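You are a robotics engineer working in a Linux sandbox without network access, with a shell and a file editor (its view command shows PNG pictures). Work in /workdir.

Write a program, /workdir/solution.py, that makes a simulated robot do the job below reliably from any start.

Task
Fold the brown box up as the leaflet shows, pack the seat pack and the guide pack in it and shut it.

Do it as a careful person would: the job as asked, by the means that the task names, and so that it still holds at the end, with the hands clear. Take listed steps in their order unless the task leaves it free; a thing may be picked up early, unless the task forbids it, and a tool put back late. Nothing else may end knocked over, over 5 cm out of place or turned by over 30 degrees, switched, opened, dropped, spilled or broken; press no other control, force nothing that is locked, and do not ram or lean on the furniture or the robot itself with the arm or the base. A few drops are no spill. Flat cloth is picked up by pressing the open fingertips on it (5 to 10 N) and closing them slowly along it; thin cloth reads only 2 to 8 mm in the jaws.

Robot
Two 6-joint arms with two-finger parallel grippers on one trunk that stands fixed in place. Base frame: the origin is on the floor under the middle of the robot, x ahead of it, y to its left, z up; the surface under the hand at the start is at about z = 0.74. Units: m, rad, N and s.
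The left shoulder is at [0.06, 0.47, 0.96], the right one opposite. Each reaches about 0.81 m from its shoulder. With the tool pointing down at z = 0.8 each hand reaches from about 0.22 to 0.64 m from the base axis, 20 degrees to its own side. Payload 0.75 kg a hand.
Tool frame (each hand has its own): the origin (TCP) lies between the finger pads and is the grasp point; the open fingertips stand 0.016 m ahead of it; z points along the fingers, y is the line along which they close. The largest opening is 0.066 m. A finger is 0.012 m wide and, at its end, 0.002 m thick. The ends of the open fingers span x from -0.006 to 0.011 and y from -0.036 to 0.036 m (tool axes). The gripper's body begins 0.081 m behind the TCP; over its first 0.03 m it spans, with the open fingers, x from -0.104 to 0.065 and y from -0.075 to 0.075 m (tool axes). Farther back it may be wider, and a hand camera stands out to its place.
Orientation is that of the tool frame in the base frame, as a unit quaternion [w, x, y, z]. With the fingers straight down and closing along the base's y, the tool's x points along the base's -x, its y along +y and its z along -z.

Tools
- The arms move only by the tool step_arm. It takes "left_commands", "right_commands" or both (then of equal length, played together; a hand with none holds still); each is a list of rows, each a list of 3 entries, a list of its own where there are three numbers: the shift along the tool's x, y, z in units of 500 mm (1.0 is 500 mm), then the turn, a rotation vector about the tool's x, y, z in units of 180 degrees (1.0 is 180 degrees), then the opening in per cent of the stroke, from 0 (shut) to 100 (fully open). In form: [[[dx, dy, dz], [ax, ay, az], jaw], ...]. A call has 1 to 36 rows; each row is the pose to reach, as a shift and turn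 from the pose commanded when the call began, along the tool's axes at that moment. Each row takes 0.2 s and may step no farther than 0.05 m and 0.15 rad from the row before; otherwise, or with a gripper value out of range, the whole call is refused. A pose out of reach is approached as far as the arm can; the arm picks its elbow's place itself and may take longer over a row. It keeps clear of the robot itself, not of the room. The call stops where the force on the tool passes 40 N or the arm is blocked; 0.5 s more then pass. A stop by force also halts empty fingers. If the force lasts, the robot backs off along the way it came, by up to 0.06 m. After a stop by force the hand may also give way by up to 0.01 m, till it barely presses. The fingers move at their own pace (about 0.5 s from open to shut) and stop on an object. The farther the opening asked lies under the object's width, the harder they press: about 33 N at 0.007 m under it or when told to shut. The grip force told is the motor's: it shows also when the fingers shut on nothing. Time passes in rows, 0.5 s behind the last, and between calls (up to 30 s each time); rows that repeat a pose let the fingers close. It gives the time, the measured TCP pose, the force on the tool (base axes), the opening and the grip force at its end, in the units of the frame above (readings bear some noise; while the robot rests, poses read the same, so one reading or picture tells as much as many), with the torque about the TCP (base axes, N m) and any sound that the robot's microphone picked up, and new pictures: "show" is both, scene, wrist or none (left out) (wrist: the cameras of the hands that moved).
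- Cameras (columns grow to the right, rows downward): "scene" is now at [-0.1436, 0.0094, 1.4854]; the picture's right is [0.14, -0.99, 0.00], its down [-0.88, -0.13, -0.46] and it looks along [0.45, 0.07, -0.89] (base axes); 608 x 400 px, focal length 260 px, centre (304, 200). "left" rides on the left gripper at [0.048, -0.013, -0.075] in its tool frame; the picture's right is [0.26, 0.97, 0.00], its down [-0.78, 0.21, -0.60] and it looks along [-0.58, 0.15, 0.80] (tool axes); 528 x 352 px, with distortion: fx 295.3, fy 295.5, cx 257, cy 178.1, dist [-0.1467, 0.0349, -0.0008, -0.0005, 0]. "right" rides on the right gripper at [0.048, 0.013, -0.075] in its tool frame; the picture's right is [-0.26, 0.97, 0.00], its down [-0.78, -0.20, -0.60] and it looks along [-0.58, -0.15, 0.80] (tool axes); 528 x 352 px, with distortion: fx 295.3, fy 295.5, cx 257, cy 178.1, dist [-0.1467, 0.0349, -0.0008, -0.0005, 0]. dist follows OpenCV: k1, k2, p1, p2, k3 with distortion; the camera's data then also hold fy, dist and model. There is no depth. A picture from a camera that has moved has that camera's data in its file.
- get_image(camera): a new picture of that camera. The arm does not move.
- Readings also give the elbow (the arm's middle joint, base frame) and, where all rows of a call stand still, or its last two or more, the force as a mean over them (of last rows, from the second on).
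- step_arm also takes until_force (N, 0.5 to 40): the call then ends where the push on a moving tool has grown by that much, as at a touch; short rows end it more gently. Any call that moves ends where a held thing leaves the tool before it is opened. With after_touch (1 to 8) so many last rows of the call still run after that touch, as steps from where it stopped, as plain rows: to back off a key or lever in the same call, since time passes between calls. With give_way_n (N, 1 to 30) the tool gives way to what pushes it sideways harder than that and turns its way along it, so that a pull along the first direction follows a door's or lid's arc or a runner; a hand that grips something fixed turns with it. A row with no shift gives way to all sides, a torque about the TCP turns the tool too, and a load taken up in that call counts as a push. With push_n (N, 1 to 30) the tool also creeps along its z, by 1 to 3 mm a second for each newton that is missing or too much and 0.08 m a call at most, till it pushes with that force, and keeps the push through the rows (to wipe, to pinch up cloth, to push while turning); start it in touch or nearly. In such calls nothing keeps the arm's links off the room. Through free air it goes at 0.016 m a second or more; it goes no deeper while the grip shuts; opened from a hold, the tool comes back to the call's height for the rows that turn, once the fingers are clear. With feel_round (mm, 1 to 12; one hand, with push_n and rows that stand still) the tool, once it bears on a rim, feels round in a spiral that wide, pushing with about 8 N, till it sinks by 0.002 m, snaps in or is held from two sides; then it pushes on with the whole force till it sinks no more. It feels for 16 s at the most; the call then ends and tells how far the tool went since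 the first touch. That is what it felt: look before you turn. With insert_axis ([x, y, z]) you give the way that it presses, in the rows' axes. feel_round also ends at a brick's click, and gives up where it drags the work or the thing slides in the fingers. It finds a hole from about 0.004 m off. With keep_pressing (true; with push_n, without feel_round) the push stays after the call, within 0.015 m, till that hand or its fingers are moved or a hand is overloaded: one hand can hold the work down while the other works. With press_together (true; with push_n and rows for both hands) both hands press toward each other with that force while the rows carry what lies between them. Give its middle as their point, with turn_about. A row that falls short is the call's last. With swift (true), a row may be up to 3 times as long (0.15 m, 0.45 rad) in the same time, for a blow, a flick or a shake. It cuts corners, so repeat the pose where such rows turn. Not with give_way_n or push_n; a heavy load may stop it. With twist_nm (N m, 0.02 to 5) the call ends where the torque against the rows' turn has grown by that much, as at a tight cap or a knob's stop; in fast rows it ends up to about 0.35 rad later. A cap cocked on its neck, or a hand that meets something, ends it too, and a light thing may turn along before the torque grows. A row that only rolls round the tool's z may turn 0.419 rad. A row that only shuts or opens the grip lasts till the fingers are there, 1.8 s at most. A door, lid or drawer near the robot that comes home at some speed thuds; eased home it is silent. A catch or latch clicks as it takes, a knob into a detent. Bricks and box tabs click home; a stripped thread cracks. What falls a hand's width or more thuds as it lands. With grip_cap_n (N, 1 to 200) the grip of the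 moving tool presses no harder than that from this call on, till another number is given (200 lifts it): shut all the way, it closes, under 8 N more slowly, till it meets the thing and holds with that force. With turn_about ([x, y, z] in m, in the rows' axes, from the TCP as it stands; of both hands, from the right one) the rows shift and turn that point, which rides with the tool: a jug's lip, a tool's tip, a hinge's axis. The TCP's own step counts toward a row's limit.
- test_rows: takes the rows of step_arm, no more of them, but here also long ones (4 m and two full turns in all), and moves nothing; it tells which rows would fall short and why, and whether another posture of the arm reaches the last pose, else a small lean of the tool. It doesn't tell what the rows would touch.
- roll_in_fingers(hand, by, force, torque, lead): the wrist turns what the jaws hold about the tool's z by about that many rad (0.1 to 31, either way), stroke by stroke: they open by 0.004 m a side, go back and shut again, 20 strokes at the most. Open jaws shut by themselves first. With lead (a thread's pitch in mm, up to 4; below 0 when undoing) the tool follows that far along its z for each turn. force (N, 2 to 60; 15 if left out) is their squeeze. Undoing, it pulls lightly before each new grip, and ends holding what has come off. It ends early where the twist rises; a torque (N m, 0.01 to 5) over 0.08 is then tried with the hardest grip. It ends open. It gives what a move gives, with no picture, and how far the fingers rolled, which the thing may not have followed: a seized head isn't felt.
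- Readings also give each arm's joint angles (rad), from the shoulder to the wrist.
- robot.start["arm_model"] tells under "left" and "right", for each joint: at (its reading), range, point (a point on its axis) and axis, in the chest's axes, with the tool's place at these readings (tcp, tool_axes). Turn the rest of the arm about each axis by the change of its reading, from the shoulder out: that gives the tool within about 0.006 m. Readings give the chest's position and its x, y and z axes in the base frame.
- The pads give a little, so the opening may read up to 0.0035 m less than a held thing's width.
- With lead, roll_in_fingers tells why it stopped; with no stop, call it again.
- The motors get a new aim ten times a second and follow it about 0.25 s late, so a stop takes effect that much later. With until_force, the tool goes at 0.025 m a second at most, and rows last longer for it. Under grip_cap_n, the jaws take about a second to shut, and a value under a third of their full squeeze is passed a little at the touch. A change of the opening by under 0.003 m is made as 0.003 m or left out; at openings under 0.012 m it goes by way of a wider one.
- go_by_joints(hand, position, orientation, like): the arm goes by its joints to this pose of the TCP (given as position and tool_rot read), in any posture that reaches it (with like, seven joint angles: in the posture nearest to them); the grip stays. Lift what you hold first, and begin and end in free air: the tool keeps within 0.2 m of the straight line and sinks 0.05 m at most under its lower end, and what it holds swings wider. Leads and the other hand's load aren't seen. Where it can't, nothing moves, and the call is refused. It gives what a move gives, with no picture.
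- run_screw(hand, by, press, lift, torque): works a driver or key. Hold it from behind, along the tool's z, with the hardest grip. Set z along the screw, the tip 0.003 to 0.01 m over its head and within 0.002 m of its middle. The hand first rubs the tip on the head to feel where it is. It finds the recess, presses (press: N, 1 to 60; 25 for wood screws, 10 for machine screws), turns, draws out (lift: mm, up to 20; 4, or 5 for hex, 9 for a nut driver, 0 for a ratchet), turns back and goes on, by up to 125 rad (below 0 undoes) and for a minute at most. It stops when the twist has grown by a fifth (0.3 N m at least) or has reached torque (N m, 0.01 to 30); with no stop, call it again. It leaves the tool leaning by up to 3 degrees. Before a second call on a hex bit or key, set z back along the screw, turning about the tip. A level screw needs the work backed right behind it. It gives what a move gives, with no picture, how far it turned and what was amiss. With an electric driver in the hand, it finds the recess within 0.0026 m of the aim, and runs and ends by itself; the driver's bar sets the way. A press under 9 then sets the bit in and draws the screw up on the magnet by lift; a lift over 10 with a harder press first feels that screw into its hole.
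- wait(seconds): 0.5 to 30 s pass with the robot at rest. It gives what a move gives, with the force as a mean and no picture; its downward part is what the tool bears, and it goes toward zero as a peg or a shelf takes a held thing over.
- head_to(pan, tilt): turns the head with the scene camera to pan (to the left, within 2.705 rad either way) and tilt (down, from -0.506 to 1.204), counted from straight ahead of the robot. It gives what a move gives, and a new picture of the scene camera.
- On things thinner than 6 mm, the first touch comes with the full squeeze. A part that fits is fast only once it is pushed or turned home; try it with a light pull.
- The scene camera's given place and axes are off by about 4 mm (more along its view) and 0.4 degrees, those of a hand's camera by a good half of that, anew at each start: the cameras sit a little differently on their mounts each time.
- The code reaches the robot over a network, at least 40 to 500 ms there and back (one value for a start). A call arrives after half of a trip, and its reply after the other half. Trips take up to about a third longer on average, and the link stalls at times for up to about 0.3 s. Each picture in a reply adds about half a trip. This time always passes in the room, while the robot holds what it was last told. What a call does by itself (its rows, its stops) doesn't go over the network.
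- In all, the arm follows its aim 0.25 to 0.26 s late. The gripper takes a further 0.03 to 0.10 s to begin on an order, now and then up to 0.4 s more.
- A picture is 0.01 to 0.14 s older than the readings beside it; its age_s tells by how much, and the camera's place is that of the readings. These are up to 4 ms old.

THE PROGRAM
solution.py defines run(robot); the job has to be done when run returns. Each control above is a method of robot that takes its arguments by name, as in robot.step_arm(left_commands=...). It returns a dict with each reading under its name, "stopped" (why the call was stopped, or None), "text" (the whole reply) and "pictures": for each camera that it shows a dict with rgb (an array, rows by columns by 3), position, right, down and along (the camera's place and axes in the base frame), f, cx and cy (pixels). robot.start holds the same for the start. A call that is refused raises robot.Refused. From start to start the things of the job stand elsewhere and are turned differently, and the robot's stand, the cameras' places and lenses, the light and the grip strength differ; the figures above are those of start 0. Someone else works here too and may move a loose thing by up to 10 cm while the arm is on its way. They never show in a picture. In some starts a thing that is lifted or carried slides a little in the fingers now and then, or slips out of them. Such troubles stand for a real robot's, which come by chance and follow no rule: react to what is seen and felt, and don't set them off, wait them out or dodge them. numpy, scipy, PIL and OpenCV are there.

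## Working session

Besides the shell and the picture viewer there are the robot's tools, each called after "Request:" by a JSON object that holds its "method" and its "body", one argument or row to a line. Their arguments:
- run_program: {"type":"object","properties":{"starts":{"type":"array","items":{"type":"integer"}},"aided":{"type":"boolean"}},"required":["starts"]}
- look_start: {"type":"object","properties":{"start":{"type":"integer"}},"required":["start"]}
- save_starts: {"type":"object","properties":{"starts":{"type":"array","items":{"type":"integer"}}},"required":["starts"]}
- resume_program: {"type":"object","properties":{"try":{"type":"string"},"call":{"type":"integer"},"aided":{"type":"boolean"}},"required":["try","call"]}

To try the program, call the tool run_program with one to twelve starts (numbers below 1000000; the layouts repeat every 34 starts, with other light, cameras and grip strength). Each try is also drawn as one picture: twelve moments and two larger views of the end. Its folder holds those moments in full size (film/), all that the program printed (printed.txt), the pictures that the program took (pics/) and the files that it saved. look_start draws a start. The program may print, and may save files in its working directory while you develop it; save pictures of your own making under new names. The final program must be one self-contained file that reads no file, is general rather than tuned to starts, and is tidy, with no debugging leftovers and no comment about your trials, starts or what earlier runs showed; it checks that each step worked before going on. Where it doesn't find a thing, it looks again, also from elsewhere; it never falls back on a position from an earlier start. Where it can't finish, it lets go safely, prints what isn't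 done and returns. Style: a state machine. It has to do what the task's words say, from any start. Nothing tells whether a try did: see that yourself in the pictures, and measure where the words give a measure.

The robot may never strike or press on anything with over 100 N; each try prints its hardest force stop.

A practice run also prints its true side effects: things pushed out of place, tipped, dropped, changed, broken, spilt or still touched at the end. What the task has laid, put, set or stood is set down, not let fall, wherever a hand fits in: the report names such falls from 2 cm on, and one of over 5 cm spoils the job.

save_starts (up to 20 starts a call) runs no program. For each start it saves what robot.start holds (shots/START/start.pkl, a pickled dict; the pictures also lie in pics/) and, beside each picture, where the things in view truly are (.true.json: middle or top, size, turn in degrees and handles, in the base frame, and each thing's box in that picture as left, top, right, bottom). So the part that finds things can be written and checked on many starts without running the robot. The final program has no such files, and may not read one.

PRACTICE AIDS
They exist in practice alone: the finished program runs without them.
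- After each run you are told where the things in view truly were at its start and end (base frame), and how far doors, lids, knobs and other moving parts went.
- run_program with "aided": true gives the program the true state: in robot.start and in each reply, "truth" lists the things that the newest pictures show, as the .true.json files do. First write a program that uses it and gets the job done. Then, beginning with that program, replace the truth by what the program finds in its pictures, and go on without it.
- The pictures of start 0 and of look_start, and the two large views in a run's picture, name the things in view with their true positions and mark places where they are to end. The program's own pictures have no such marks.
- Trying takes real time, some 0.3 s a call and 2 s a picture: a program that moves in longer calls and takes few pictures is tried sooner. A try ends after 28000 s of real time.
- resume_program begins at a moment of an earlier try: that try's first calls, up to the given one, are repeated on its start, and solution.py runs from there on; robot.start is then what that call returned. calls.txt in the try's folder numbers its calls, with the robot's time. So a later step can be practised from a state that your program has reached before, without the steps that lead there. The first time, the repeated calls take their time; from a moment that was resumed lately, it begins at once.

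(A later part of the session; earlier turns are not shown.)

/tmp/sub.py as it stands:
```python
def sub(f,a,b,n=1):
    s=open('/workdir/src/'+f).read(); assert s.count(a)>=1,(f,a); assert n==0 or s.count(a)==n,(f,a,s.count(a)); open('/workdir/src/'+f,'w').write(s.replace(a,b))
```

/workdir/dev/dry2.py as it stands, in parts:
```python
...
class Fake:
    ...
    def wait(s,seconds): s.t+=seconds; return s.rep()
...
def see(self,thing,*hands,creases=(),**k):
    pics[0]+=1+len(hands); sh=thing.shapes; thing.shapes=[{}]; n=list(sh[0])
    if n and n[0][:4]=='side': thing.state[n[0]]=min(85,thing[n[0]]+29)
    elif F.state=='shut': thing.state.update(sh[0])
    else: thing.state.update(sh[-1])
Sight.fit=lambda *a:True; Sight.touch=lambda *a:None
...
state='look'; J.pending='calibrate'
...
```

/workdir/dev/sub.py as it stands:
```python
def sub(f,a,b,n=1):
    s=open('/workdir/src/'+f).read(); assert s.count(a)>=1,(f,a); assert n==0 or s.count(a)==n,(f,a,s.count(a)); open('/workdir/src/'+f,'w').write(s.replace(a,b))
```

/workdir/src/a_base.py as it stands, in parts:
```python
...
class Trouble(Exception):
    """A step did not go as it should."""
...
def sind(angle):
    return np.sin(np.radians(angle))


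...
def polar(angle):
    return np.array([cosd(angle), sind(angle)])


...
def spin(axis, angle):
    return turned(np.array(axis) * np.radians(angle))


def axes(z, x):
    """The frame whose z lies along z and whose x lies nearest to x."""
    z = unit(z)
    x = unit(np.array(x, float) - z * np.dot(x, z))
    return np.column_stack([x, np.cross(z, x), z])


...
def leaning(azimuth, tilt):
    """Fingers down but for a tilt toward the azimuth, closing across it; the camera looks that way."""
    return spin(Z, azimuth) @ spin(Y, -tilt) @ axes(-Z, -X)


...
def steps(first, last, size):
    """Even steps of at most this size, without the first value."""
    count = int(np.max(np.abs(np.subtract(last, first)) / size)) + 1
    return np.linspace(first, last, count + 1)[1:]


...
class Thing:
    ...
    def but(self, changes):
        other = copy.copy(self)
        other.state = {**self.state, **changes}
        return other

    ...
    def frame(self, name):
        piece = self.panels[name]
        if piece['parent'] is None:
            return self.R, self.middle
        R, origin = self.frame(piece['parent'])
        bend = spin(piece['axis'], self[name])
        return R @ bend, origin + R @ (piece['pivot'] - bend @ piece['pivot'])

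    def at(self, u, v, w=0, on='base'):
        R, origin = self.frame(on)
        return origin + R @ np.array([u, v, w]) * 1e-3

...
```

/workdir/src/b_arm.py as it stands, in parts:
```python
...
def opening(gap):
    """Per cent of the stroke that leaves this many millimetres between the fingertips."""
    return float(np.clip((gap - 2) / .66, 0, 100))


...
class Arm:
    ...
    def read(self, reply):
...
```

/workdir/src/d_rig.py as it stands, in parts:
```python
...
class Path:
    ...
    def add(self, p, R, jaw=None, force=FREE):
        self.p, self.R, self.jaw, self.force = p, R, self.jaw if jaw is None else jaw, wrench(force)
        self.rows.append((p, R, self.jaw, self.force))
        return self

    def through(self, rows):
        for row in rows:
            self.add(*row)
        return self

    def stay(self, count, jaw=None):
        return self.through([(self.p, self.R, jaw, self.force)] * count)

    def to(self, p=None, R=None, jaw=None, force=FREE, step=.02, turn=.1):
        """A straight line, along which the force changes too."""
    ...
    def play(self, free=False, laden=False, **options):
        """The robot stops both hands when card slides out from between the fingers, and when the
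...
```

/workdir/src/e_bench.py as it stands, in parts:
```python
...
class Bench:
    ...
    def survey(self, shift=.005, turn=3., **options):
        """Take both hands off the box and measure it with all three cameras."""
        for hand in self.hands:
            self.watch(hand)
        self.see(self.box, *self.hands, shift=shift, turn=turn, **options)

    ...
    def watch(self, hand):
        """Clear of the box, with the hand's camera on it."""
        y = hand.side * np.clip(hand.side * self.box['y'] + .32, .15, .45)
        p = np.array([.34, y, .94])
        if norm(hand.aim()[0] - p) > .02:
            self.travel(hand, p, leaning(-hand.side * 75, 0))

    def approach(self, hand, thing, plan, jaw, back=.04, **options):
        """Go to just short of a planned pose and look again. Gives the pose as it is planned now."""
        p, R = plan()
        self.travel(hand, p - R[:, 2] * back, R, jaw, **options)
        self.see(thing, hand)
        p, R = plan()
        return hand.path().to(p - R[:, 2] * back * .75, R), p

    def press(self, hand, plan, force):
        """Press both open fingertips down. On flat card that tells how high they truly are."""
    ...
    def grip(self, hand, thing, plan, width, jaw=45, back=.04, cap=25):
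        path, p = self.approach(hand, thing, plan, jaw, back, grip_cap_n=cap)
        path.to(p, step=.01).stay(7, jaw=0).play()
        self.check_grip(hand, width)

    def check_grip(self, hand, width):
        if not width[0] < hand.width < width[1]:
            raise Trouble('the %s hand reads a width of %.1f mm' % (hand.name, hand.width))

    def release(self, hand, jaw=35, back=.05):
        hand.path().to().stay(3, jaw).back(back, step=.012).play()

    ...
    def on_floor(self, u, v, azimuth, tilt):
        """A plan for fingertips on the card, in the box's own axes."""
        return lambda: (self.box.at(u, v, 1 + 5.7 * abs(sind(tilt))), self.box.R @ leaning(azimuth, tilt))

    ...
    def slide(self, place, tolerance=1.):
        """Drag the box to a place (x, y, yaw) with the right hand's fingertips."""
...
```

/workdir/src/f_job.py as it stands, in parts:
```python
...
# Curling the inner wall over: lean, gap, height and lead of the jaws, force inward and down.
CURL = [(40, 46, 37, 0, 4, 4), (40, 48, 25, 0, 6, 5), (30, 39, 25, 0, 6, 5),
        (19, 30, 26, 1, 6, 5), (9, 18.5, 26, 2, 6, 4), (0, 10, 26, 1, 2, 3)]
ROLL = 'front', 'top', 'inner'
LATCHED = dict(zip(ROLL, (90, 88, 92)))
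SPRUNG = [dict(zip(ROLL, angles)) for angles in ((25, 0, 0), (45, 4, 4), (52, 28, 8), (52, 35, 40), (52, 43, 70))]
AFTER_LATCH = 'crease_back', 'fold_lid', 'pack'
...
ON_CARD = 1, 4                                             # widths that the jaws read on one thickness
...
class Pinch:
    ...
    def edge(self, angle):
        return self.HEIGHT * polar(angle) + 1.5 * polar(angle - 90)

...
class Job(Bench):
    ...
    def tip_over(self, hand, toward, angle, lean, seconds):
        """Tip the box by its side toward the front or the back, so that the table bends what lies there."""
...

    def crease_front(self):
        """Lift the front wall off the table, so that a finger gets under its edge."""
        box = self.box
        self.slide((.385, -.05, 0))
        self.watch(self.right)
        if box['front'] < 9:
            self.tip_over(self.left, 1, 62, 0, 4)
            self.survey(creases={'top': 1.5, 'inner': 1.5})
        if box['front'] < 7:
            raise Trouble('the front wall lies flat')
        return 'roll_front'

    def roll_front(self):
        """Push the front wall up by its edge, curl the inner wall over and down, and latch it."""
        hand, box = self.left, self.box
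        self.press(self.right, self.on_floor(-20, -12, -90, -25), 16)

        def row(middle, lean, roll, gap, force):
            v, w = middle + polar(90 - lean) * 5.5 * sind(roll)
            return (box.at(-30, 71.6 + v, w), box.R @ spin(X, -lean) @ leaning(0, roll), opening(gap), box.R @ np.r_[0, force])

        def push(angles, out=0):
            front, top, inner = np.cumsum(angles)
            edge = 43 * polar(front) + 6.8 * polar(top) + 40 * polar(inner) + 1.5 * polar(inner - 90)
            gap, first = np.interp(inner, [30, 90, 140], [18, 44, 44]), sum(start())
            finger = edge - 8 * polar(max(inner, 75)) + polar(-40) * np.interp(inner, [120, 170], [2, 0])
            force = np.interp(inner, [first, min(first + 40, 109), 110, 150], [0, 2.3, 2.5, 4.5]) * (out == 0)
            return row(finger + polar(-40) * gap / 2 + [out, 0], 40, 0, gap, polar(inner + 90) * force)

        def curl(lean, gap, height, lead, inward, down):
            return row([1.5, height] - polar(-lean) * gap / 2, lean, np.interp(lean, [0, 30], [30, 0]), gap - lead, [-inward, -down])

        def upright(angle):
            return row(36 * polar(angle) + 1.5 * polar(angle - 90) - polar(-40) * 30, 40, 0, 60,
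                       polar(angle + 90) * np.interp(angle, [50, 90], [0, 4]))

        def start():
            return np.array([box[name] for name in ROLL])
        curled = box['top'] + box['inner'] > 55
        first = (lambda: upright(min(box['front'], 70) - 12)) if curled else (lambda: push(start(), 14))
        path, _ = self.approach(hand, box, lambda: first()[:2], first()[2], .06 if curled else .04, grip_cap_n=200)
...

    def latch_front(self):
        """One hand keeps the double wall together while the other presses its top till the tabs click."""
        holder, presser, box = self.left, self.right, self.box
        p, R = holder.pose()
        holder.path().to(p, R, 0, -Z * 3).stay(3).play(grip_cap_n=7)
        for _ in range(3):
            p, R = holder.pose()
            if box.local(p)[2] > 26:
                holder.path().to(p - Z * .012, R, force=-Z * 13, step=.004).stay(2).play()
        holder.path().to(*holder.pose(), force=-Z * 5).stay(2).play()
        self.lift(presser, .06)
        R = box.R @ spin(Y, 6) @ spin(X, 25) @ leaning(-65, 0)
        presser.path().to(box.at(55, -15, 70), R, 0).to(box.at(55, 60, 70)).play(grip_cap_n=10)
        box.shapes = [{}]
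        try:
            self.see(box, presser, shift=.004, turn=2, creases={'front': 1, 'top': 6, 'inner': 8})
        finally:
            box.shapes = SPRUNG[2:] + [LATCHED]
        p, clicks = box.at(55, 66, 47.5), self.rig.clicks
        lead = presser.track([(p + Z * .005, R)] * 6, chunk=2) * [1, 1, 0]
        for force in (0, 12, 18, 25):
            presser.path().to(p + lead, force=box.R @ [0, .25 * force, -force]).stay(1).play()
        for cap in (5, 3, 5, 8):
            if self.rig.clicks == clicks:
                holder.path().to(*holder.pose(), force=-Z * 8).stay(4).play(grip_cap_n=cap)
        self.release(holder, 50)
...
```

```bash
cd /workdir; cp -r src /tmp/src_063; python3 - <<'E'
exec(open('/workdir/dev/sub.py').read())
s=open('src/f_job.py').read()
a=s.index("    def crease_front(self"); b=s.index("    def latch_front(self")
s=s[:a]+'''    def crease_front(self):
        """Lift the front wall off the table, so that a finger gets under its edge."""
        box = self.box
        self.slide((.385, -.05, 0))
        self.watch(self.right)
        if box['front'] < 9:
            self.tip_over(self.left, 1, 62, 0, 4)
            self.survey(creases={'top': 1.5, 'inner': 1.5})
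        if box['front'] < 7:
            raise Trouble('the front wall lies flat')
        return 'crease_inner'

    def crease_inner(self):
        """Bend the inner wall alone, with the front wall down on the table. Else the wall's top takes
        most of the bend, and the tabs jam on the floor before they reach their slots."""
        hand, box = self.left, self.box

        def pose(front, inner):
            bent = box.but(dict(front=front, top=0, inner=inner))
            return bent.at(0, 148, on='inner'), bent.frame('inner')[0] @ axes(-Y, -X)
        if box['top'] + box['inner'] < 45:
            front = box['front'] / 3
            inner = max(48 - front, box['inner'] + 2 * front)
            self.grip(hand, box, lambda: pose(front, inner), ON_CARD, jaw=55)
            box.shapes = [dict(front=20, top=3, inner=angle) for angle in (0, 20, 40, 60)]
            path = hand.path()
            for k in steps(0, 1, .07):
                path.add(*pose(front * max(1 - 4 * k, 0), inner + (BEND - inner) * k), force=-Z * min(20 * k, 5))
            path.stay(1).play()
            self.check_grip(hand, ON_CARD)
            self.rig.wait(2)
            hand.path().through(pose(*k) for k in steps([0, BEND], [18, 60], 6)).play()
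            self.release(hand)
            self.survey(creases={'front': 5})
        if box['top'] + box['inner'] < 45:
            raise Trouble('the inner wall has sprung back')
        return 'roll_front'

    def roll_front(self):
        """The outer finger pushes the front wall up, and the inner one curls the inner wall over and down."""
        hand, box = self.left, self.box
        self.press(self.right, self.on_floor(-20, -12, -90, -25), 16)

        def row(tip, lean, gap, lead, force):
            roll = np.interp(lean, [0, 30], [30, 0])
            v, w = tip - polar(-lean) * gap / 2 + polar(90 - lean) * 5.5 * sind(roll)
            return (box.at(-30, 71.6 + v, w), box.R @ spin(X, -lean) @ leaning(0, roll), opening(gap - lead),
                    box.R @ np.r_[0, force])

        def upright(angle, out=0):
            tip = 50 * polar(angle) + 1.5 * polar(angle - 90) - 11 * polar(max(angle, 50))
            return row(np.maximum(tip + [out, 0], [0, 4]), np.interp(angle, [55, 90], [40, 55]), 64, 0,
                       polar(angle + 90) * np.interp(angle, [first + 5, 90], [0, 4]))

        def curl(lean, gap, height, lead, inward, down):
            return row([1.5, height], lean, gap, lead, [-inward, -down])
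        first = min(box['front'], 66) - 5
        path, _ = self.approach(hand, box, lambda: upright(first, 8)[:2], 100, .06, grip_cap_n=200)
        box.shapes = SPRUNG + [LATCHED]
        path.to(*upright(first, 8)[:3], step=.01).through(upright(first, out) for out in (4, 0))
        path.through(upright(angle) for angle in steps(first, 90, 4)).play()
        for pair in zip(CURL, CURL[1:]):
            hand.path().through(curl(*k) for k in np.linspace(*pair, 5)[1:]).play()
        self.check_grip(hand, (7, 16))
        box.state.update(front=90, top=56, inner=118)
        return 'latch_front'

'''+s[b:]
a=s.index("CURL = ["); b=s.index("ROLL = ")
s=s[:a]+'''CURL = [(55, 64, 39, 0, 4, 0), (55, 38, 39, 0, 4, 0), (40, 42, 28, 0, 6, 3), (30, 39, 24, 0, 6, 4),
        (19, 33, 21, 1, 6, 4), (9, 21, 19, 2, 6, 3), (0, 10, 18, 1, 2, 2)]
BEND = 112
'''+s[b:]
s=s.replace("SPRUNG = [dict(zip(ROLL, angles)) for angles in ((25, 0, 0), (45, 4, 4), (52, 28, 8), (52, 35, 40), (52, 43, 70))]","SPRUNG = [dict(zip(ROLL, angles)) for angles in ((20, 3, 58), (45, 5, 58), (52, 40, 70))]")
s=s.replace("SPRUNG[2:] + [LATCHED]","SPRUNG[1:] + [LATCHED]")
open('src/f_job.py','w').write(s)
s=open('dev/dry2.py').read()
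s=s.replace("    else: thing.state.update(sh[-1])","    else: thing.state.update(sh[-1])")
open('dev/dry2.py','w').write(s)
E
python3 dev/dry2.py 0 -v until=crease_back 2>&1 | cut -c1-330 | tail -6;  grep "^## " runs/063_start17/out.txt | sed -n 7,9p
```

```text
0 fold_ears 157s l room 0.33 q5 0.54 far 0.502; r room 0.18 q5 0.49 far 0.587; {'r.big/l.rail': (7, 92)}
0 crease_front 41s l room 0.16 q5 0.29 far 0.531; r room 0.46 q5 0.64 far 0.506; {}
0 crease_inner 24s l room 0.08 q5 0.55 far 0.589; {}
0 roll_front 31s l room 0.45 q5 0.51 far 0.489; r room 0.54 q5 0.53 far 0.444; {}
0 latch_front 58s l room 0.42 q5 0.82 far 0.490; r room 0.25 q5 0.53 far 0.569; {'r.f/l.rail': (3, 144)}
time 599 calls 160 pics 110
## 189 crease_front t 421 real 436  
## 212 roll_front t 464 real 485  
## 231 latch_front t 499 real 528  
```

```bash
cd /workdir && ls && ls src dev && wc -l src/*.py && ls runs 2>/dev/null | tail -20
```

```text
__pycache__
dev
pics
runs
shots
solution.py
src
start0
dev:
angs.py
build.py
cal17.pkl
calib.py
dry.py
dry2.py
exp.py
geo.py
half.npy
lagp.py
lib0.py
lib1.py
mk.sh
model.py
mont.py
ops.py
ov.py
poses.npy
rl.py
sub.py
sum.sh
view.py
vis0.py
vt.py
wr.py
wrap.py
x

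src:
a_base.py
b_arm.py
c_sight.py
d_rig.py
e_bench.py
f_job.py
  205 src/a_base.py
  177 src/b_arm.py
  328 src/c_sight.py
  175 src/d_rig.py
  160 src/e_bench.py
  515 src/f_job.py
 1560 total
055_start0
055_start12
055_start20
055_start6
056_start0
057_start0
058_start0
059_start0
060_start0
061_start0
061_start12
061_start20
061_start6
062_start0
063_start0
063_start10
063_start12
063_start17
063_start20
063_start6
```

```bash
cd /workdir && cat src/a_base.py src/f_job.py
```

```text
"""Fold the brown box as the leaflet shows, pack the seat pack and the guide pack in it and shut it.

Poses in the base frame are in metres. Places on the box are in millimetres, in its own axes as
it lies flat: u across, v from the lid toward the front wall, w up. Angles are in degrees.
"""
import collections
import contextlib
import copy
import itertools
import re

import cv2
import numpy as np
from scipy.spatial.transform import Rotation

LEFT, RIGHT = HANDS = ('left', 'right')
SCENE = 'scene'
X, Y, Z = np.eye(3)
FREE = np.zeros(3)
TABLE = 0.74
CARD = 0.003
CENTROID = -60                                             # v of the flat blank's middle
END = {1: '+', -1: '-'}


class Trouble(Exception):
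    """A step did not go as it should."""


# ---------------------------------------------------------------- geometry

def sind(angle):
    return np.sin(np.radians(angle))


def cosd(angle):
    return np.cos(np.radians(angle))


def polar(angle):
    return np.array([cosd(angle), sind(angle)])


def wrap(angle, half_turn=np.pi):
    return (angle + half_turn) % (2 * half_turn) - half_turn


def norm(vector):
    return float(np.linalg.norm(vector))


def unit(vector):
    return np.array(vector, float) / norm(vector)


def turned(rotvec):
    return cv2.Rodrigues(np.array(rotvec, float))[0]


def rotvec(R):
    return Rotation.from_matrix(R).as_rotvec()


def spin(axis, angle):
    return turned(np.array(axis) * np.radians(angle))


def axes(z, x):
    """The frame whose z lies along z and whose x lies nearest to x."""
    z = unit(z)
    x = unit(np.array(x, float) - z * np.dot(x, z))
    return np.column_stack([x, np.cross(z, x), z])


def orthonormal(columns):
    u, _, vt = np.linalg.svd(np.array(columns, float).T)
    return u @ vt


def leaning(azimuth, tilt):
    """Fingers down but for a tilt toward the azimuth, closing across it; the camera looks that way."""
    return spin(Z, azimuth) @ spin(Y, -tilt) @ axes(-Z, -X)


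def cuboid(xs, ys, zs):
    return np.array([(x, y, z) for x in xs for y in ys for z in zs], float)


def steps(first, last, size):
    """Even steps of at most this size, without the first value."""
    count = int(np.max(np.abs(np.subtract(last, first)) / size)) + 1
    return np.linspace(first, last, count + 1)[1:]


# ---------------------------------------------------------------- the things

def panel(parent, pivot, axis, outline, thick=CARD):
    """A flat convex piece that turns about a crease in its parent."""
    ring = np.c_[outline, np.zeros(len(outline))] * 1e-3
    return dict(parent=parent, pivot=np.array([*pivot, 0]) * 1e-3, axis=np.array([*axis, 0.]),
                corners=np.r_[ring + Z * thick / 2, ring - Z * thick / 2])


def both_sides(half):
    return half + [(-u, v) for u, v in half[::-1]]


def blank_panels():
    """The cut of the blank. Names end in + or - for the side of u."""
    cut = {
        'base': panel(None, (0, 0), (1, 0), both_sides([(81.5, -71.6), (81.5, 71.6)])),
        'front': panel('base', (0, 71.6), (1, 0), both_sides([(82.5, 71.6), (82.5, 114.6)])),
        'top': panel('front', (0, 114.6), (1, 0), both_sides([(78.9, 114.6), (78.5, 121.4)])),
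        'inner': panel('top', (0, 121.4), (1, 0), both_sides([(78.5, 121.4), (76.1, 162.5)])),
        'back': panel('base', (0, -71.6), (-1, 0), both_sides([(81.1, -114.5), (81.1, -71.6)])),
        'lid': panel('back', (0, -114.5), (-1, 0), both_sides([(77.5, -247.6), (77, -114.5)])),
        'flap': panel('lid', (0, -247.6), (-1, 0), both_sides([(60.3, -282.1), (72.2, -247.6)])),
    }
    for s, end in END.items():
        def own(outline):
            return [(s * u, v) for u, v in outline]
        cut['side' + end] = panel('base', (s * 81.5, 0), (0, -s), own(
            [(81.5, -68.2), (124.5, -68.2), (124.5, 68.2), (81.5, 68.2)]))
        cut['front ear' + end] = panel('side' + end, (0, 68.2), (1, 0), own(
            [(84.7, 68.2), (122.5, 68.2), (122.5, 103.1), (112.7, 123.1), (84.7, 123.1)]))
        cut['back ear' + end] = panel('side' + end, (0, -68.2), (-1, 0), own(
            [(84.7, -119.3), (112.3, -119.3), (122.5, -99.3), (122.5, -68.2), (84.7, -68.2)]))
        cut['wing' + end] = panel('lid', (s * 77, 0), (0, -s), own(
            [(77, -241), (111.6, -227.4), (111.6, -160.1), (104.3, -145.5), (97.1, -134.6),
             (88.8, -125.7), (77, -121.5)]))
    return cut


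class Thing:
    """The place of a thing and the angles of its creases. Its shapes are the angles that it may
    have taken since it was last seen. Its tint weighs a pixel's warmth and greenness so that the
    thing stands out from the table."""

    def __init__(self, name, panels, tint):
        self.name, self.panels, self.tint = name, panels, tint
        self.size = np.ptp(panels['base']['corners'], axis=0)
        self.keys = ['x', 'y', 'z', 'yaw'] + [key for key in panels if key != 'base']
        self.state = {**dict.fromkeys(self.keys, 0.), 'x': .4, 'z': TABLE + self.size[2] / 2}
        self.shapes = [{}]

    def __getitem__(self, key):
        return self.state[key]

    def but(self, changes):
        other = copy.copy(self)
        other.state = {**self.state, **changes}
        return other

    def placed(self, x, y, yaw):
        return self.but(dict(x=x, y=y, yaw=yaw))

    @property
    def R(self):
        return spin(Z, self['yaw'])

    @property
    def middle(self):
        return np.array([self['x'], self['y'], self['z']])

    def frame(self, name):
        piece = self.panels[name]
        if piece['parent'] is None:
            return self.R, self.middle
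        R, origin = self.frame(piece['parent'])
        bend = spin(piece['axis'], self[name])
        return R @ bend, origin + R @ (piece['pivot'] - bend @ piece['pivot'])

    def at(self, u, v, w=0, on='base'):
        R, origin = self.frame(on)
        return origin + R @ np.array([u, v, w]) * 1e-3

    def local(self, point):
        return (point - self.middle) @ self.R * 1e3

    def solids(self):
        frames = {name: self.frame(name) for name in self.panels}
        return {name: self.panels[name]['corners'] @ R.T + origin for name, (R, origin) in frames.items()}

    def corners(self):
        return np.vstack(list(self.solids().values()))

    def carried(self, pose, other):
        """Where a pose goes if it keeps its place on this thing as that moves to the other's place."""
        turn = other.R @ self.R.T
        return other.middle + turn @ (pose[0] - self.middle), turn @ pose[1]

    def follow(self, before, after):
        """Move along the table as a hand did that went from one pose to another."""
        turn = np.degrees(rotvec(after[1] @ before[1].T)[2])
        x, y, _ = after[0] + spin(Z, turn) @ (self.middle - before[0])
        self.state = self.placed(x, y, self['yaw'] + turn).state

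    def carries(self, crease, name):
        return name is not None and (name == crease or self.carries(crease, self.panels[name]['parent']))


def pack(name, length, width, height, tint):
    outline = both_sides([(length / 2, -width / 2), (length / 2, width / 2)])
    return Thing(name, {'base': panel(None, (0, 0), (1, 0), outline, height * 1e-3)}, tint)



# ---------------------------------------------------------------- the folds

# Views of the blank: the hand's roll, the azimuth and size of its tilt, the camera's distance.
VIEWS = [(0, 56, -10, .27), (56, 56, -15, .26), (110, 56, 0, .24), (60, 140, 15, .22),
         (20, -20, 10, .22), (150, 56, 10, .22), (90, 56, 5, .2)]
# Curling the inner wall over: lean, gap, height and lead of the jaws, force inward and down.
CURL = [(55, 64, 39, 0, 4, 0), (55, 38, 39, 0, 4, 0), (40, 42, 28, 0, 6, 3), (30, 39, 24, 0, 6, 4),
        (19, 33, 21, 1, 6, 4), (9, 21, 19, 2, 6, 3), (0, 10, 18, 1, 2, 2)]
BEND = 112
ROLL = 'front', 'top', 'inner'
LATCHED = dict(zip(ROLL, (90, 88, 92)))
SPRUNG = [dict(zip(ROLL, angles)) for angles in ((20, 3, 58), (45, 5, 58), (52, 40, 70))]
AFTER_LATCH = 'crease_back', 'fold_lid', 'pack'
PACKING = .37, .03, 0
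ON_CARD = 1, 4                                             # widths that the jaws read on one thickness
STEPS = {'look': 'finding the things', 'raise_sides': 'raising the sides', 'fold_ears': 'folding the ears in',
         'latch_front': 'latching the front wall', 'crease_back': 'raising the back wall',
         'fold_lid': "folding the lid's wings and flap", 'pack': 'packing the packs', 'shut': 'shutting the lid'}


class Pinch:
    """Raising a side with one hand: one fingertip holds the floor down at a depth inside the
    crease, while the other pushes on the side's edge and the hand tips over. It is worked out
    in the plane across the crease."""

    HEIGHT = 43

    def __init__(self, box, end):
        self.out, self.axis = box.R @ X * end, box.R @ Y * -end
        self.origin, self.R = box.at(end * 81.5, -20), box.R @ leaning(90, 0)
        self.angle = box['side' + END[end]]
        self.tip = -1.8 if self.angle < 10 else -1
        self.depth = min(63 - self.edge(self.angle)[0], self.HEIGHT - 2)
        self.wide = min(68, self.edge(self.angle)[0] + self.depth + 7)

    def edge(self, angle):
        return self.HEIGHT * polar(angle) + 1.5 * polar(angle - 90)

    def inner(self, tip):
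        return np.array([-self.depth, 1 + 2 * sind(max(tip, 0))])

    def contact(self, angle, tip):
        """How far up the outer finger the side's edge lies."""
        return (self.edge(angle) - self.inner(tip)) @ polar(tip + 90)

    def gap(self, angle, tip):
        if angle - tip < 85:
            return (self.edge(angle) - self.inner(tip)) @ polar(tip) - .079 * max(self.contact(angle, tip), 0)
        return (1.5 - polar(angle - 90) @ self.inner(tip)) / (polar(angle - 90) @ polar(tip))

    def row(self, tip, gap, down=0., push=0., lead=0., up=0.):
        out, height = self.inner(tip) + gap / 2 * polar(tip)
        moment = np.cross(self.out * gap / 2e3 * cosd(tip), Z * down)
        return (self.origin + (self.out * out + Z * (height + up)) * 1e-3, spin(self.axis, tip) @ self.R,
                opening(gap - lead), np.r_[-Z * down - self.out * push, moment])

    def course(self, goal):
        """Tips of the hand and angles of the side: first with the edge sticking to the outer
        finger, then with it sliding up that finger."""
        course, angle = [(self.tip, self.angle)], self.angle
        for tip in steps(self.tip, 36, 2.15):
            angles = np.arange(angle, tip + 90, .25)
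            angle = min(angles, key=lambda a: abs(self.contact(a, tip) - self.contact(*course[0][::-1])))
            course.append((tip, angle))
            if angle >= goal:
                return course, []
        return course, [(tip, a) for a in steps(angle, goal, 5)] if angle - tip > 36 else []


class Job(Bench):
    """The state machine. Each state checks its own work and gives the name of the next."""

    def look(self):
        for hand in self.hands:
            self.park(hand)
        for thing in [self.box] + self.packs:
            if thing not in self.sight.known:
                self.find(thing)
        return self.pending

    def calibrate(self):
        """Learn the joints' offsets and the cameras' mounts from several views of the flat blank."""
        for hand in self.hands:
            for roll, azimuth, tilt, distance in VIEWS:
                R = spin(np.r_[polar(-hand.side * azimuth - 90), 0], tilt) @ leaning(-hand.side * roll, 0)
                camera, along = R @ [.045, -hand.side * .013, -.092], R @ unit([-.5, hand.side * .13, .86])
                p = self.box.at(0, -30) - along * distance - camera
                while hand.reach_of(p, R) > .53:
                    p = p + unit((hand.chain.shoulder - p) * [1, 1, 0]) * .015
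                hand.path().to(np.maximum(p, [.29, -1, 0]), R, step=.03).play(free=True)
                self.see(self.box, hand, shift=0, turn=0)
            self.park(hand)
        return 'clear_table'

    def clear_table(self):
        """Move packs that lie where the box is to be folded."""
        for item in self.packs:
            self.see(item, shift=.005, turn=3)
        for item, other in sorted(itertools.permutations(self.packs), key=lambda pair: self.crowding(*pair)):
            if item['y'] < .21 or self.crowding(item, other) > -.06:
                spots = [item.placed(x, y, 90) for y in (.25, .28) for x in np.arange(.33, .5, .02)]
                spot = max(spots, key=lambda spot: min(norm(spot.middle - other.middle), .1) * 10
                           - norm(spot.middle - item.middle))
                self.carry(item, lambda: spot, .03)
                self.see(item, self.left, shift=.004, turn=4)
        self.park(self.left)
        return 'turn_blank'

    @staticmethod
    def crowding(item, other):
        """How near the other pack comes to the fingers that grip this one."""
        return -min(norm(item.at(0, side * 33) - other.middle) for side in (1, -1))

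    def carry(self, item, goal, height):
        """Pick a pack up and set it down where goal() has it, at this height over the table."""
        hand, width = self.left, item.size[1] * 1e3
        widths = width - 5, width + 3

        def take(azimuth, tilt, roll, _):
            return item.middle + Z * (.007 - item.size[2] / 2), item.R @ leaning(azimuth, tilt) @ spin(X, roll)

        def put(azimuth, tilt, _, flip):
            place = goal()
            return place.middle + Z * (.007 - item.size[2] / 2), place.R @ leaning(azimuth + flip, tilt)

        def ease(way):
            twist = hand.solve(*take(*way))[0][5] - hand.solve(*put(*way))[0][5]
            return (min(hand.margin([take(*way)]), hand.margin([put(*way)]), .3)
                    - abs(way[1]) / 500 - abs(way[2]) / 100 - abs(twist) / 100)
        way = max(itertools.product((0, 180), (0, 12, -12, 24, -24, 36, -36), (0, 9, -9), (0, 180)), key=ease)
        self.grip(hand, item, lambda: take(*way), widths, jaw=opening(width + 18), back=.06, cap=15)
        self.sight.known.discard(item)
        try:
            self.hover(hand, *put(*way), height)
            self.check_grip(hand, widths)
            self.see(self.box, hand)
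            self.set_down(hand, *put(*way), widths)
        except Trouble:
            if widths[0] < hand.width < widths[1]:
                self.hover(hand, *take(*way), height)
                self.set_down(hand, *take(*way), widths)
            raise
        item.state = goal().state
        self.sight.known.add(item)

    def hover(self, hand, p, R, height):
        """Carry a pack to over a pose, no higher than it has to be."""
        path = hand.path()
        path.to(np.r_[path.p[:2], max(path.p[2], TABLE + .037)], step=.008)
        path.swing(np.r_[(path.p + p)[:2] / 2, TABLE + .007 + height], R, 0).to(np.r_[p[:2], path.p[2]]).play(laden=True)

    def set_down(self, hand, p, R, widths):
        path = hand.path()
        path.to(np.r_[p[:2], path.p[2]], R).to(p, step=.006).to(force=-Z * 3).stay(2).play(laden=True)
        self.check_grip(hand, widths)
< truncated lines 363-427 >
...s):
            bent = box.but(angles)
            return bent.at(*spot, on=name), bent.frame(name)[0] @ grip
        self.grip(hand, box, lambda: pose({}), ON_CARD, back=back)
        box.shapes = [{name: angle} for angle in np.linspace(box[name], rest, 4)]
        hand.path().through(pose({name: angle, **others(angle)}) for angle in steps(box[name], top, 6.5)).stay(1).play()
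        self.check_grip(hand, ON_CARD)
        self.rig.wait(10)
        bent = {name: top, **others(top)}
        end = box.but({name: rest})
        hand.path().through(pose({key: bent[key] + (end[key] - bent[key]) * k for key in bent})
                            for k in steps(0, 1, 7 / (top - rest))).play()
        self.check_grip(hand, ON_CARD)
        self.release(hand, 32, max(back, .05))
        box.state[name], box.shapes = rest, [{}]

    def fold_ears(self):
        box = self.box
        self.slide((.39, -.19, 0))
        self.watch(self.right)
        self.press(self.left, self.on_floor(0, 151, 90, -37), 12)
        for edge, toward in (('front', 1), ('back', -1)):
            for end in (1, -1):
                name, side = edge + ' ear' + END[end], 'side' + END[end]
                if box[name] < 75:
                    self.crease(name, (end * 108.5, toward * 100), axes(-end * X, end * toward * Y), 146,
                                others=lambda angle: {side: min(84, box[side])})
                    self.sight.loosen(box, creases={name: 3, side: 3})
        self.lift(self.left)
        self.watch(self.left)
        return 'crease_front'

    def tip_over(self, hand, toward, angle, lean, seconds):
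        """Tip the box by its side toward the front or the back, so that the table bends what lies there."""
        box, grip = self.box, spin(Z, toward * lean) @ axes(X, toward * Y)
        self.grip(hand, box, lambda: (box.at(-99, toward * 46, on='side-'), box.frame('side-')[0] @ grip), ON_CARD)
        box.shapes = [{'front' if toward > 0 else 'back': angle * share} for share in (0, .2, .4)]
        (p, R), pivot = hand.aim(), box.at(0, toward * 71.6)

        def row(tip):
            turn = spin(box.R @ X, -toward * tip)
            return pivot + turn @ (p - pivot) + Z * min(.004, tip * 3e-4), turn @ R
        hand.path().through(row(tip) for tip in steps(0, angle, 5)).play(laden=True)
        self.rig.wait(seconds)
        hand.path().through(row(tip) for tip in steps(angle, 0, 5)).play(laden=True)
        self.release(hand)

    def crease_front(self):
        """Lift the front wall off the table, so that a finger gets under its edge."""
        box = self.box
        self.slide((.385, -.05, 0))
        self.watch(self.right)
        if box['front'] < 9:
            self.tip_over(self.left, 1, 62, 0, 4)
            self.survey(creases={'top': 1.5, 'inner': 1.5})
        if box['front'] < 7:
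            raise Trouble('the front wall lies flat')
        return 'crease_inner'

    def crease_inner(self):
        """Bend the inner wall alone, with the front wall down on the table. Else the wall's top takes
        most of the bend, and the tabs jam on the floor before they reach their slots."""
        hand, box = self.left, self.box

        def pose(front, inner):
            bent = box.but(dict(front=front, top=0, inner=inner))
            return bent.at(0, 148, on='inner'), bent.frame('inner')[0] @ axes(-Y, -X)
        if box['top'] + box['inner'] < 45:
            front = box['front'] / 3
            inner = max(48 - front, box['inner'] + 2 * front)
            self.grip(hand, box, lambda: pose(front, inner), ON_CARD, jaw=55)
            box.shapes = [dict(front=20, top=3, inner=angle) for angle in (0, 20, 40, 60)]
            path = hand.path()
            for k in steps(0, 1, .07):
                path.add(*pose(front * max(1 - 4 * k, 0), inner + (BEND - inner) * k), force=-Z * min(20 * k, 5))
            path.stay(1).play()
            self.check_grip(hand, ON_CARD)
            self.rig.wait(2)
            hand.path().through(pose(*k) for k in steps([0, BEND], [18, 60], 6)).play()
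            self.release(hand)
            self.survey(creases={'front': 5})
        if box['top'] + box['inner'] < 45:
            raise Trouble('the inner wall has sprung back')
        return 'roll_front'

    def roll_front(self):
        """The outer finger pushes the front wall up, and the inner one curls the inner wall over and down."""
        hand, box = self.left, self.box
        self.press(self.right, self.on_floor(-20, -12, -90, -25), 16)

        def row(tip, lean, gap, lead, force):
            roll = np.interp(lean, [0, 30], [30, 0])
            v, w = tip - polar(-lean) * gap / 2 + polar(90 - lean) * 5.5 * sind(roll)
            return (box.at(-30, 71.6 + v, w), box.R @ spin(X, -lean) @ leaning(0, roll), opening(gap - lead),
                    box.R @ np.r_[0, force])

        def upright(angle, out=0):
            tip = 50 * polar(angle) + 1.5 * polar(angle - 90) - 11 * polar(max(angle, 50))
            return row(np.maximum(tip + [out, 0], [0, 4]), np.interp(angle, [55, 90], [40, 55]), 64, 0,
                       polar(angle + 90) * np.interp(angle, [first + 5, 90], [0, 4]))

        def curl(lean, gap, height, lead, inward, down):
            return row([1.5, height], lean, gap, lead, [-inward, -down])
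        first = min(box['front'], 66) - 5
        path, _ = self.approach(hand, box, lambda: upright(first, 8)[:2], 100, .06, grip_cap_n=200)
        box.shapes = SPRUNG + [LATCHED]
        path.to(*upright(first, 8)[:3], step=.01).through(upright(first, out) for out in (4, 0))
        path.through(upright(angle) for angle in steps(first, 90, 4)).play()
        for pair in zip(CURL, CURL[1:]):
            hand.path().through(curl(*k) for k in np.linspace(*pair, 5)[1:]).play()
        self.check_grip(hand, (7, 16))
        box.state.update(front=90, top=56, inner=118)
        return 'latch_front'

    def latch_front(self):
        """One hand keeps the double wall together while the other presses its top till the tabs click."""
        holder, presser, box = self.left, self.right, self.box
        p, R = holder.pose()
        holder.path().to(p, R, 0, -Z * 3).stay(3).play(grip_cap_n=7)
        for _ in range(3):
            p, R = holder.pose()
            if box.local(p)[2] > 26:
                holder.path().to(p - Z * .012, R, force=-Z * 13, step=.004).stay(2).play()
        holder.path().to(*holder.pose(), force=-Z * 5).stay(2).play()
        self.lift(presser, .06)
        R = box.R @ spin(Y, 6) @ spin(X, 25) @ leaning(-65, 0)
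        presser.path().to(box.at(55, -15, 70), R, 0).to(box.at(55, 60, 70)).play(grip_cap_n=10)
        box.shapes = [{}]
        try:
            self.see(box, presser, shift=.004, turn=2, creases={'front': 1, 'top': 6, 'inner': 8})
        finally:
            box.shapes = SPRUNG[1:] + [LATCHED]
        p, clicks = box.at(55, 66, 47.5), self.rig.clicks
        lead = presser.track([(p + Z * .005, R)] * 6, chunk=2) * [1, 1, 0]
        for force in (0, 12, 18, 25):
            presser.path().to(p + lead, force=box.R @ [0, .25 * force, -force]).stay(1).play()
        for cap in (5, 3, 5, 8):
            if self.rig.clicks == clicks:
                holder.path().to(*holder.pose(), force=-Z * 8).stay(4).play(grip_cap_n=cap)
        self.release(holder, 50)
        presser.path().to(force=-Z * 25).stay(2).play()
        self.rig.wait(20)
        presser.path().to(*presser.pose()).play()
        presser.path().by(Z * .02).to(box.at(55, -40, 100)).play()
        self.survey()
        if box['front'] < 80 or not self.rig.clicks:
            raise Trouble('the front wall has not latched')
        box.state.update(LATCHED)
        self.sight.loosen(box, creases=dict.fromkeys(ROLL, 1))
        return 'crease_back'

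    def crease_back(self):
        box = self.box
        if box['back'] < 25:
            self.slide((.385, -.055, 2), 1.5)
            self.tip_over(self.right, -1, 78, 26, 15)
            self.survey(creases={'lid': 4})
        if box['back'] < 20:
            raise Trouble('the back wall lies flat')
        return 'fold_lid'

    def fold_lid(self):
        """The lid's wings and flap, with the box turned so that the right hand gets round each.
        The flap is bent less: by springing back against the front wall it keeps the lid shut."""
        box = self.box
        self.clamp(self.left, -30, 30)
        for end, yaw, raised in ((1, -10, 60), (-1, 20, 45)):
            name = 'wing' + END[end]
            if box[name] < 80:
                self.steer(self.left, (.385, -.09, yaw))
                self.crease(name, (end * 103, -219), spin(Z, end * 24) @ axes(Y, -X), 146, .095,
                            lambda angle: {'back': np.interp(angle, [0, 40], [box['back'], raised])})
                self.check_crease(name, 76)
        if box['flap'] < 68:
            self.steer(self.left, (.385, -.11, 0))
            self.crease('flap', (0, -267), axes(Y, -X), 134, .05,
                        lambda angle: {'back': np.interp(angle, [0, 144], [box['back'], 14])})
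            box.state['back'] = 28
            self.check_crease('flap', 68)
        self.steer(self.left, PACKING)
        self.release(self.left, 50)
        return 'pack'

    def check_crease(self, name, least):
        self.watch(self.right)
        self.see(self.box, *self.hands, creases={name: 8, 'back': 7, 'lid': 3})
        if self.box[name] < least:
            raise Trouble('the %s has sprung back' % name)

    def pack(self):
        box = self.box
        for item, u in zip(self.packs, (-31, 31)):
            def goal():
                return item.placed(*box.at(u, -4)[:2], box['yaw'] + 90).but({'z': TABLE + CARD + item.size[2] / 2})
            if not self.packed(item, u):
                self.watch(self.left)
                self.see(box, self.left, shift=.004, turn=2)
                self.see(item, shift=.005, turn=3)
                self.carry(item, goal, .054)
                self.sight.loosen(item, .004, 4)
                self.sight.fit(item, [self.rig.look(camera) for camera in (SCENE, LEFT)])
            if not self.packed(item, u):
                raise Trouble('the %s does not lie in its place' % item.name)
        return 'shut'

    def packed(self, item, u):
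        """Whether a pack lies in its half of the box, clear of where the wings and the flap go."""
        across, along, _ = (self.box.local(item.corners()) * [np.sign(u), 1, 1]).T
        return -3 < across.min() and across.max() < 70 and -65 < along.min() and along.max() < 50

    def on_lid(self, wall, angle, radius=115):
        """The pose of fingertips that push on the lid."""
        bent = self.box.but({'back': wall, 'lid': angle})
        R = bent.R @ leaning(90, 90 - np.interp(wall + angle, [20, 60, 90, 180], [22, 15, 15, 55]))
        return bent.at(0, -114.5 - radius, -1.5 - 5.5 * abs(bent.frame('lid')[0][:, 2] @ R[:, 0]), 'lid'), R

    def shut(self):
        """Press the lid home and keep it there until its creases have given."""
        hand, box = self.right, self.box
        if box['back'] + box['lid'] < 160:
            self.tuck()
        else:
            self.approach(hand, box, lambda: self.on_lid(90, 78), 100)[0].to(*self.on_lid(90, 78)).play()
        box.shapes = [dict(back=wall, lid=angle) for wall, angle in ((87, 94), (86, 88), (85, 74), (52, 55))]
        hand.path().through(self.on_lid(90, angle) for angle in steps(78, 93, 1.5)).to(force=-Z * 4).stay(2).play()
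        if self.left.pose()[0][2] < TABLE + .05:
            self.left.path().by(box.R @ Y * .02, step=.005).back(.05).play()
        self.rig.wait(30)
        self.rig.wait(30)
        hand.path().to(*hand.pose()).by(Z * .012, step=.002).by(Z * .06, step=.01).play()
        self.rig.wait(5)
        self.survey(creases={'flap': 5})
        if box['back'] + box['lid'] < 177.5:
            raise Trouble('the lid is not shut')
        return 'done'

    def tuck(self):
        """The right hand swings the lid over; the left holds the box and then pushes the flap in."""
        front, back, box = self.left, self.right, self.box
        self.press(front, lambda: (box.at(0, 64.6, 51), box.R @ leaning(90, -45)), 12)
        height, wall, angle = box.local(front.pose()[0])[2] + 3.5, box['back'], np.clip(box['lid'], 0, 60)
        path, p = self.approach(back, box, lambda: self.on_lid(wall - 5, angle, 125), 100)
        box.shapes = [dict(back=wall, lid=angle), dict(back=52, lid=max(angle, 25)), dict(back=52, lid=max(angle, 45))]
        path.to(p).through(self.on_lid(k, angle, np.interp(k, [wall, wall + 30], [125, 115])) for k in steps(wall, 90, 4.5))
        path.through(self.on_lid(90, k) for k in steps(angle, 62, 3)).play()
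        if norm(back.pose()[0] - path.p) > .012:
            back.path().through(self.on_lid(90, k) for k in steps(50, angle, 6)).play()
            raise Trouble('the wings do not go in')
        front.path().to(*front.pose()).to(box.at(0, 82, height), step=.005).play()
        lead = back.track([self.on_lid(90, k) for k in (64, 66, 68, 70, 71, 72)], chunk=2)
        front.track([(box.at(0, v, height), front.aim()[1]) for v in (76, 71, 66, 63, 61, 61)], chunk=2)
        back.track([self.on_lid(90, k) for k in (73.5, 75, 76.5, 78)], lead, chunk=4)
        front.path().to(box.at(0, 82, height), step=.008).to(box.at(0, 82, 30)).to(box.at(0, 78, 30)).play()

    def recover(self):
        """Let go and take stock. The failed state then starts afresh from what is seen."""
        self.let_go()
        if self.pending != 'calibrate':
            with contextlib.suppress(Trouble):
                self.survey(shift=.02, turn=5)
        else:
            self.sight.known.discard(self.box)
        if self.pending in ('roll_front', 'latch_front') or self.pending in AFTER_LATCH and self.box['front'] < 70:
            self.pending = 'crease_front'
        return 'look'

    def let_go(self):
        for hand in self.hands:
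            if hand.pose()[0][2] < .92:
                with contextlib.suppress(Trouble):
                    self.release(hand, max(hand.jaw, 50))
                with contextlib.suppress(Trouble):
                    self.lift(hand, max(.92 - hand.pose()[0][2], .02))

    def run(self, state='look'):
        self.pending, failures, done = 'calibrate', collections.Counter(), set()
        while state != 'done':
            if state not in ('look', 'recover'):
                self.pending = state
            try:
                last, state = state, getattr(self, state)()
                done.add(last)
            except Trouble as trouble:
                print('%s: %s' % (state, trouble))
                failures[state] += 1
                if failures[state] > 4:
                    self.let_go()
                    print('Not done: %s.' % ', '.join(text for name, text in STEPS.items() if name not in done))
                    return
                state = 'recover'


def run(robot):
    Job(robot).run()
```

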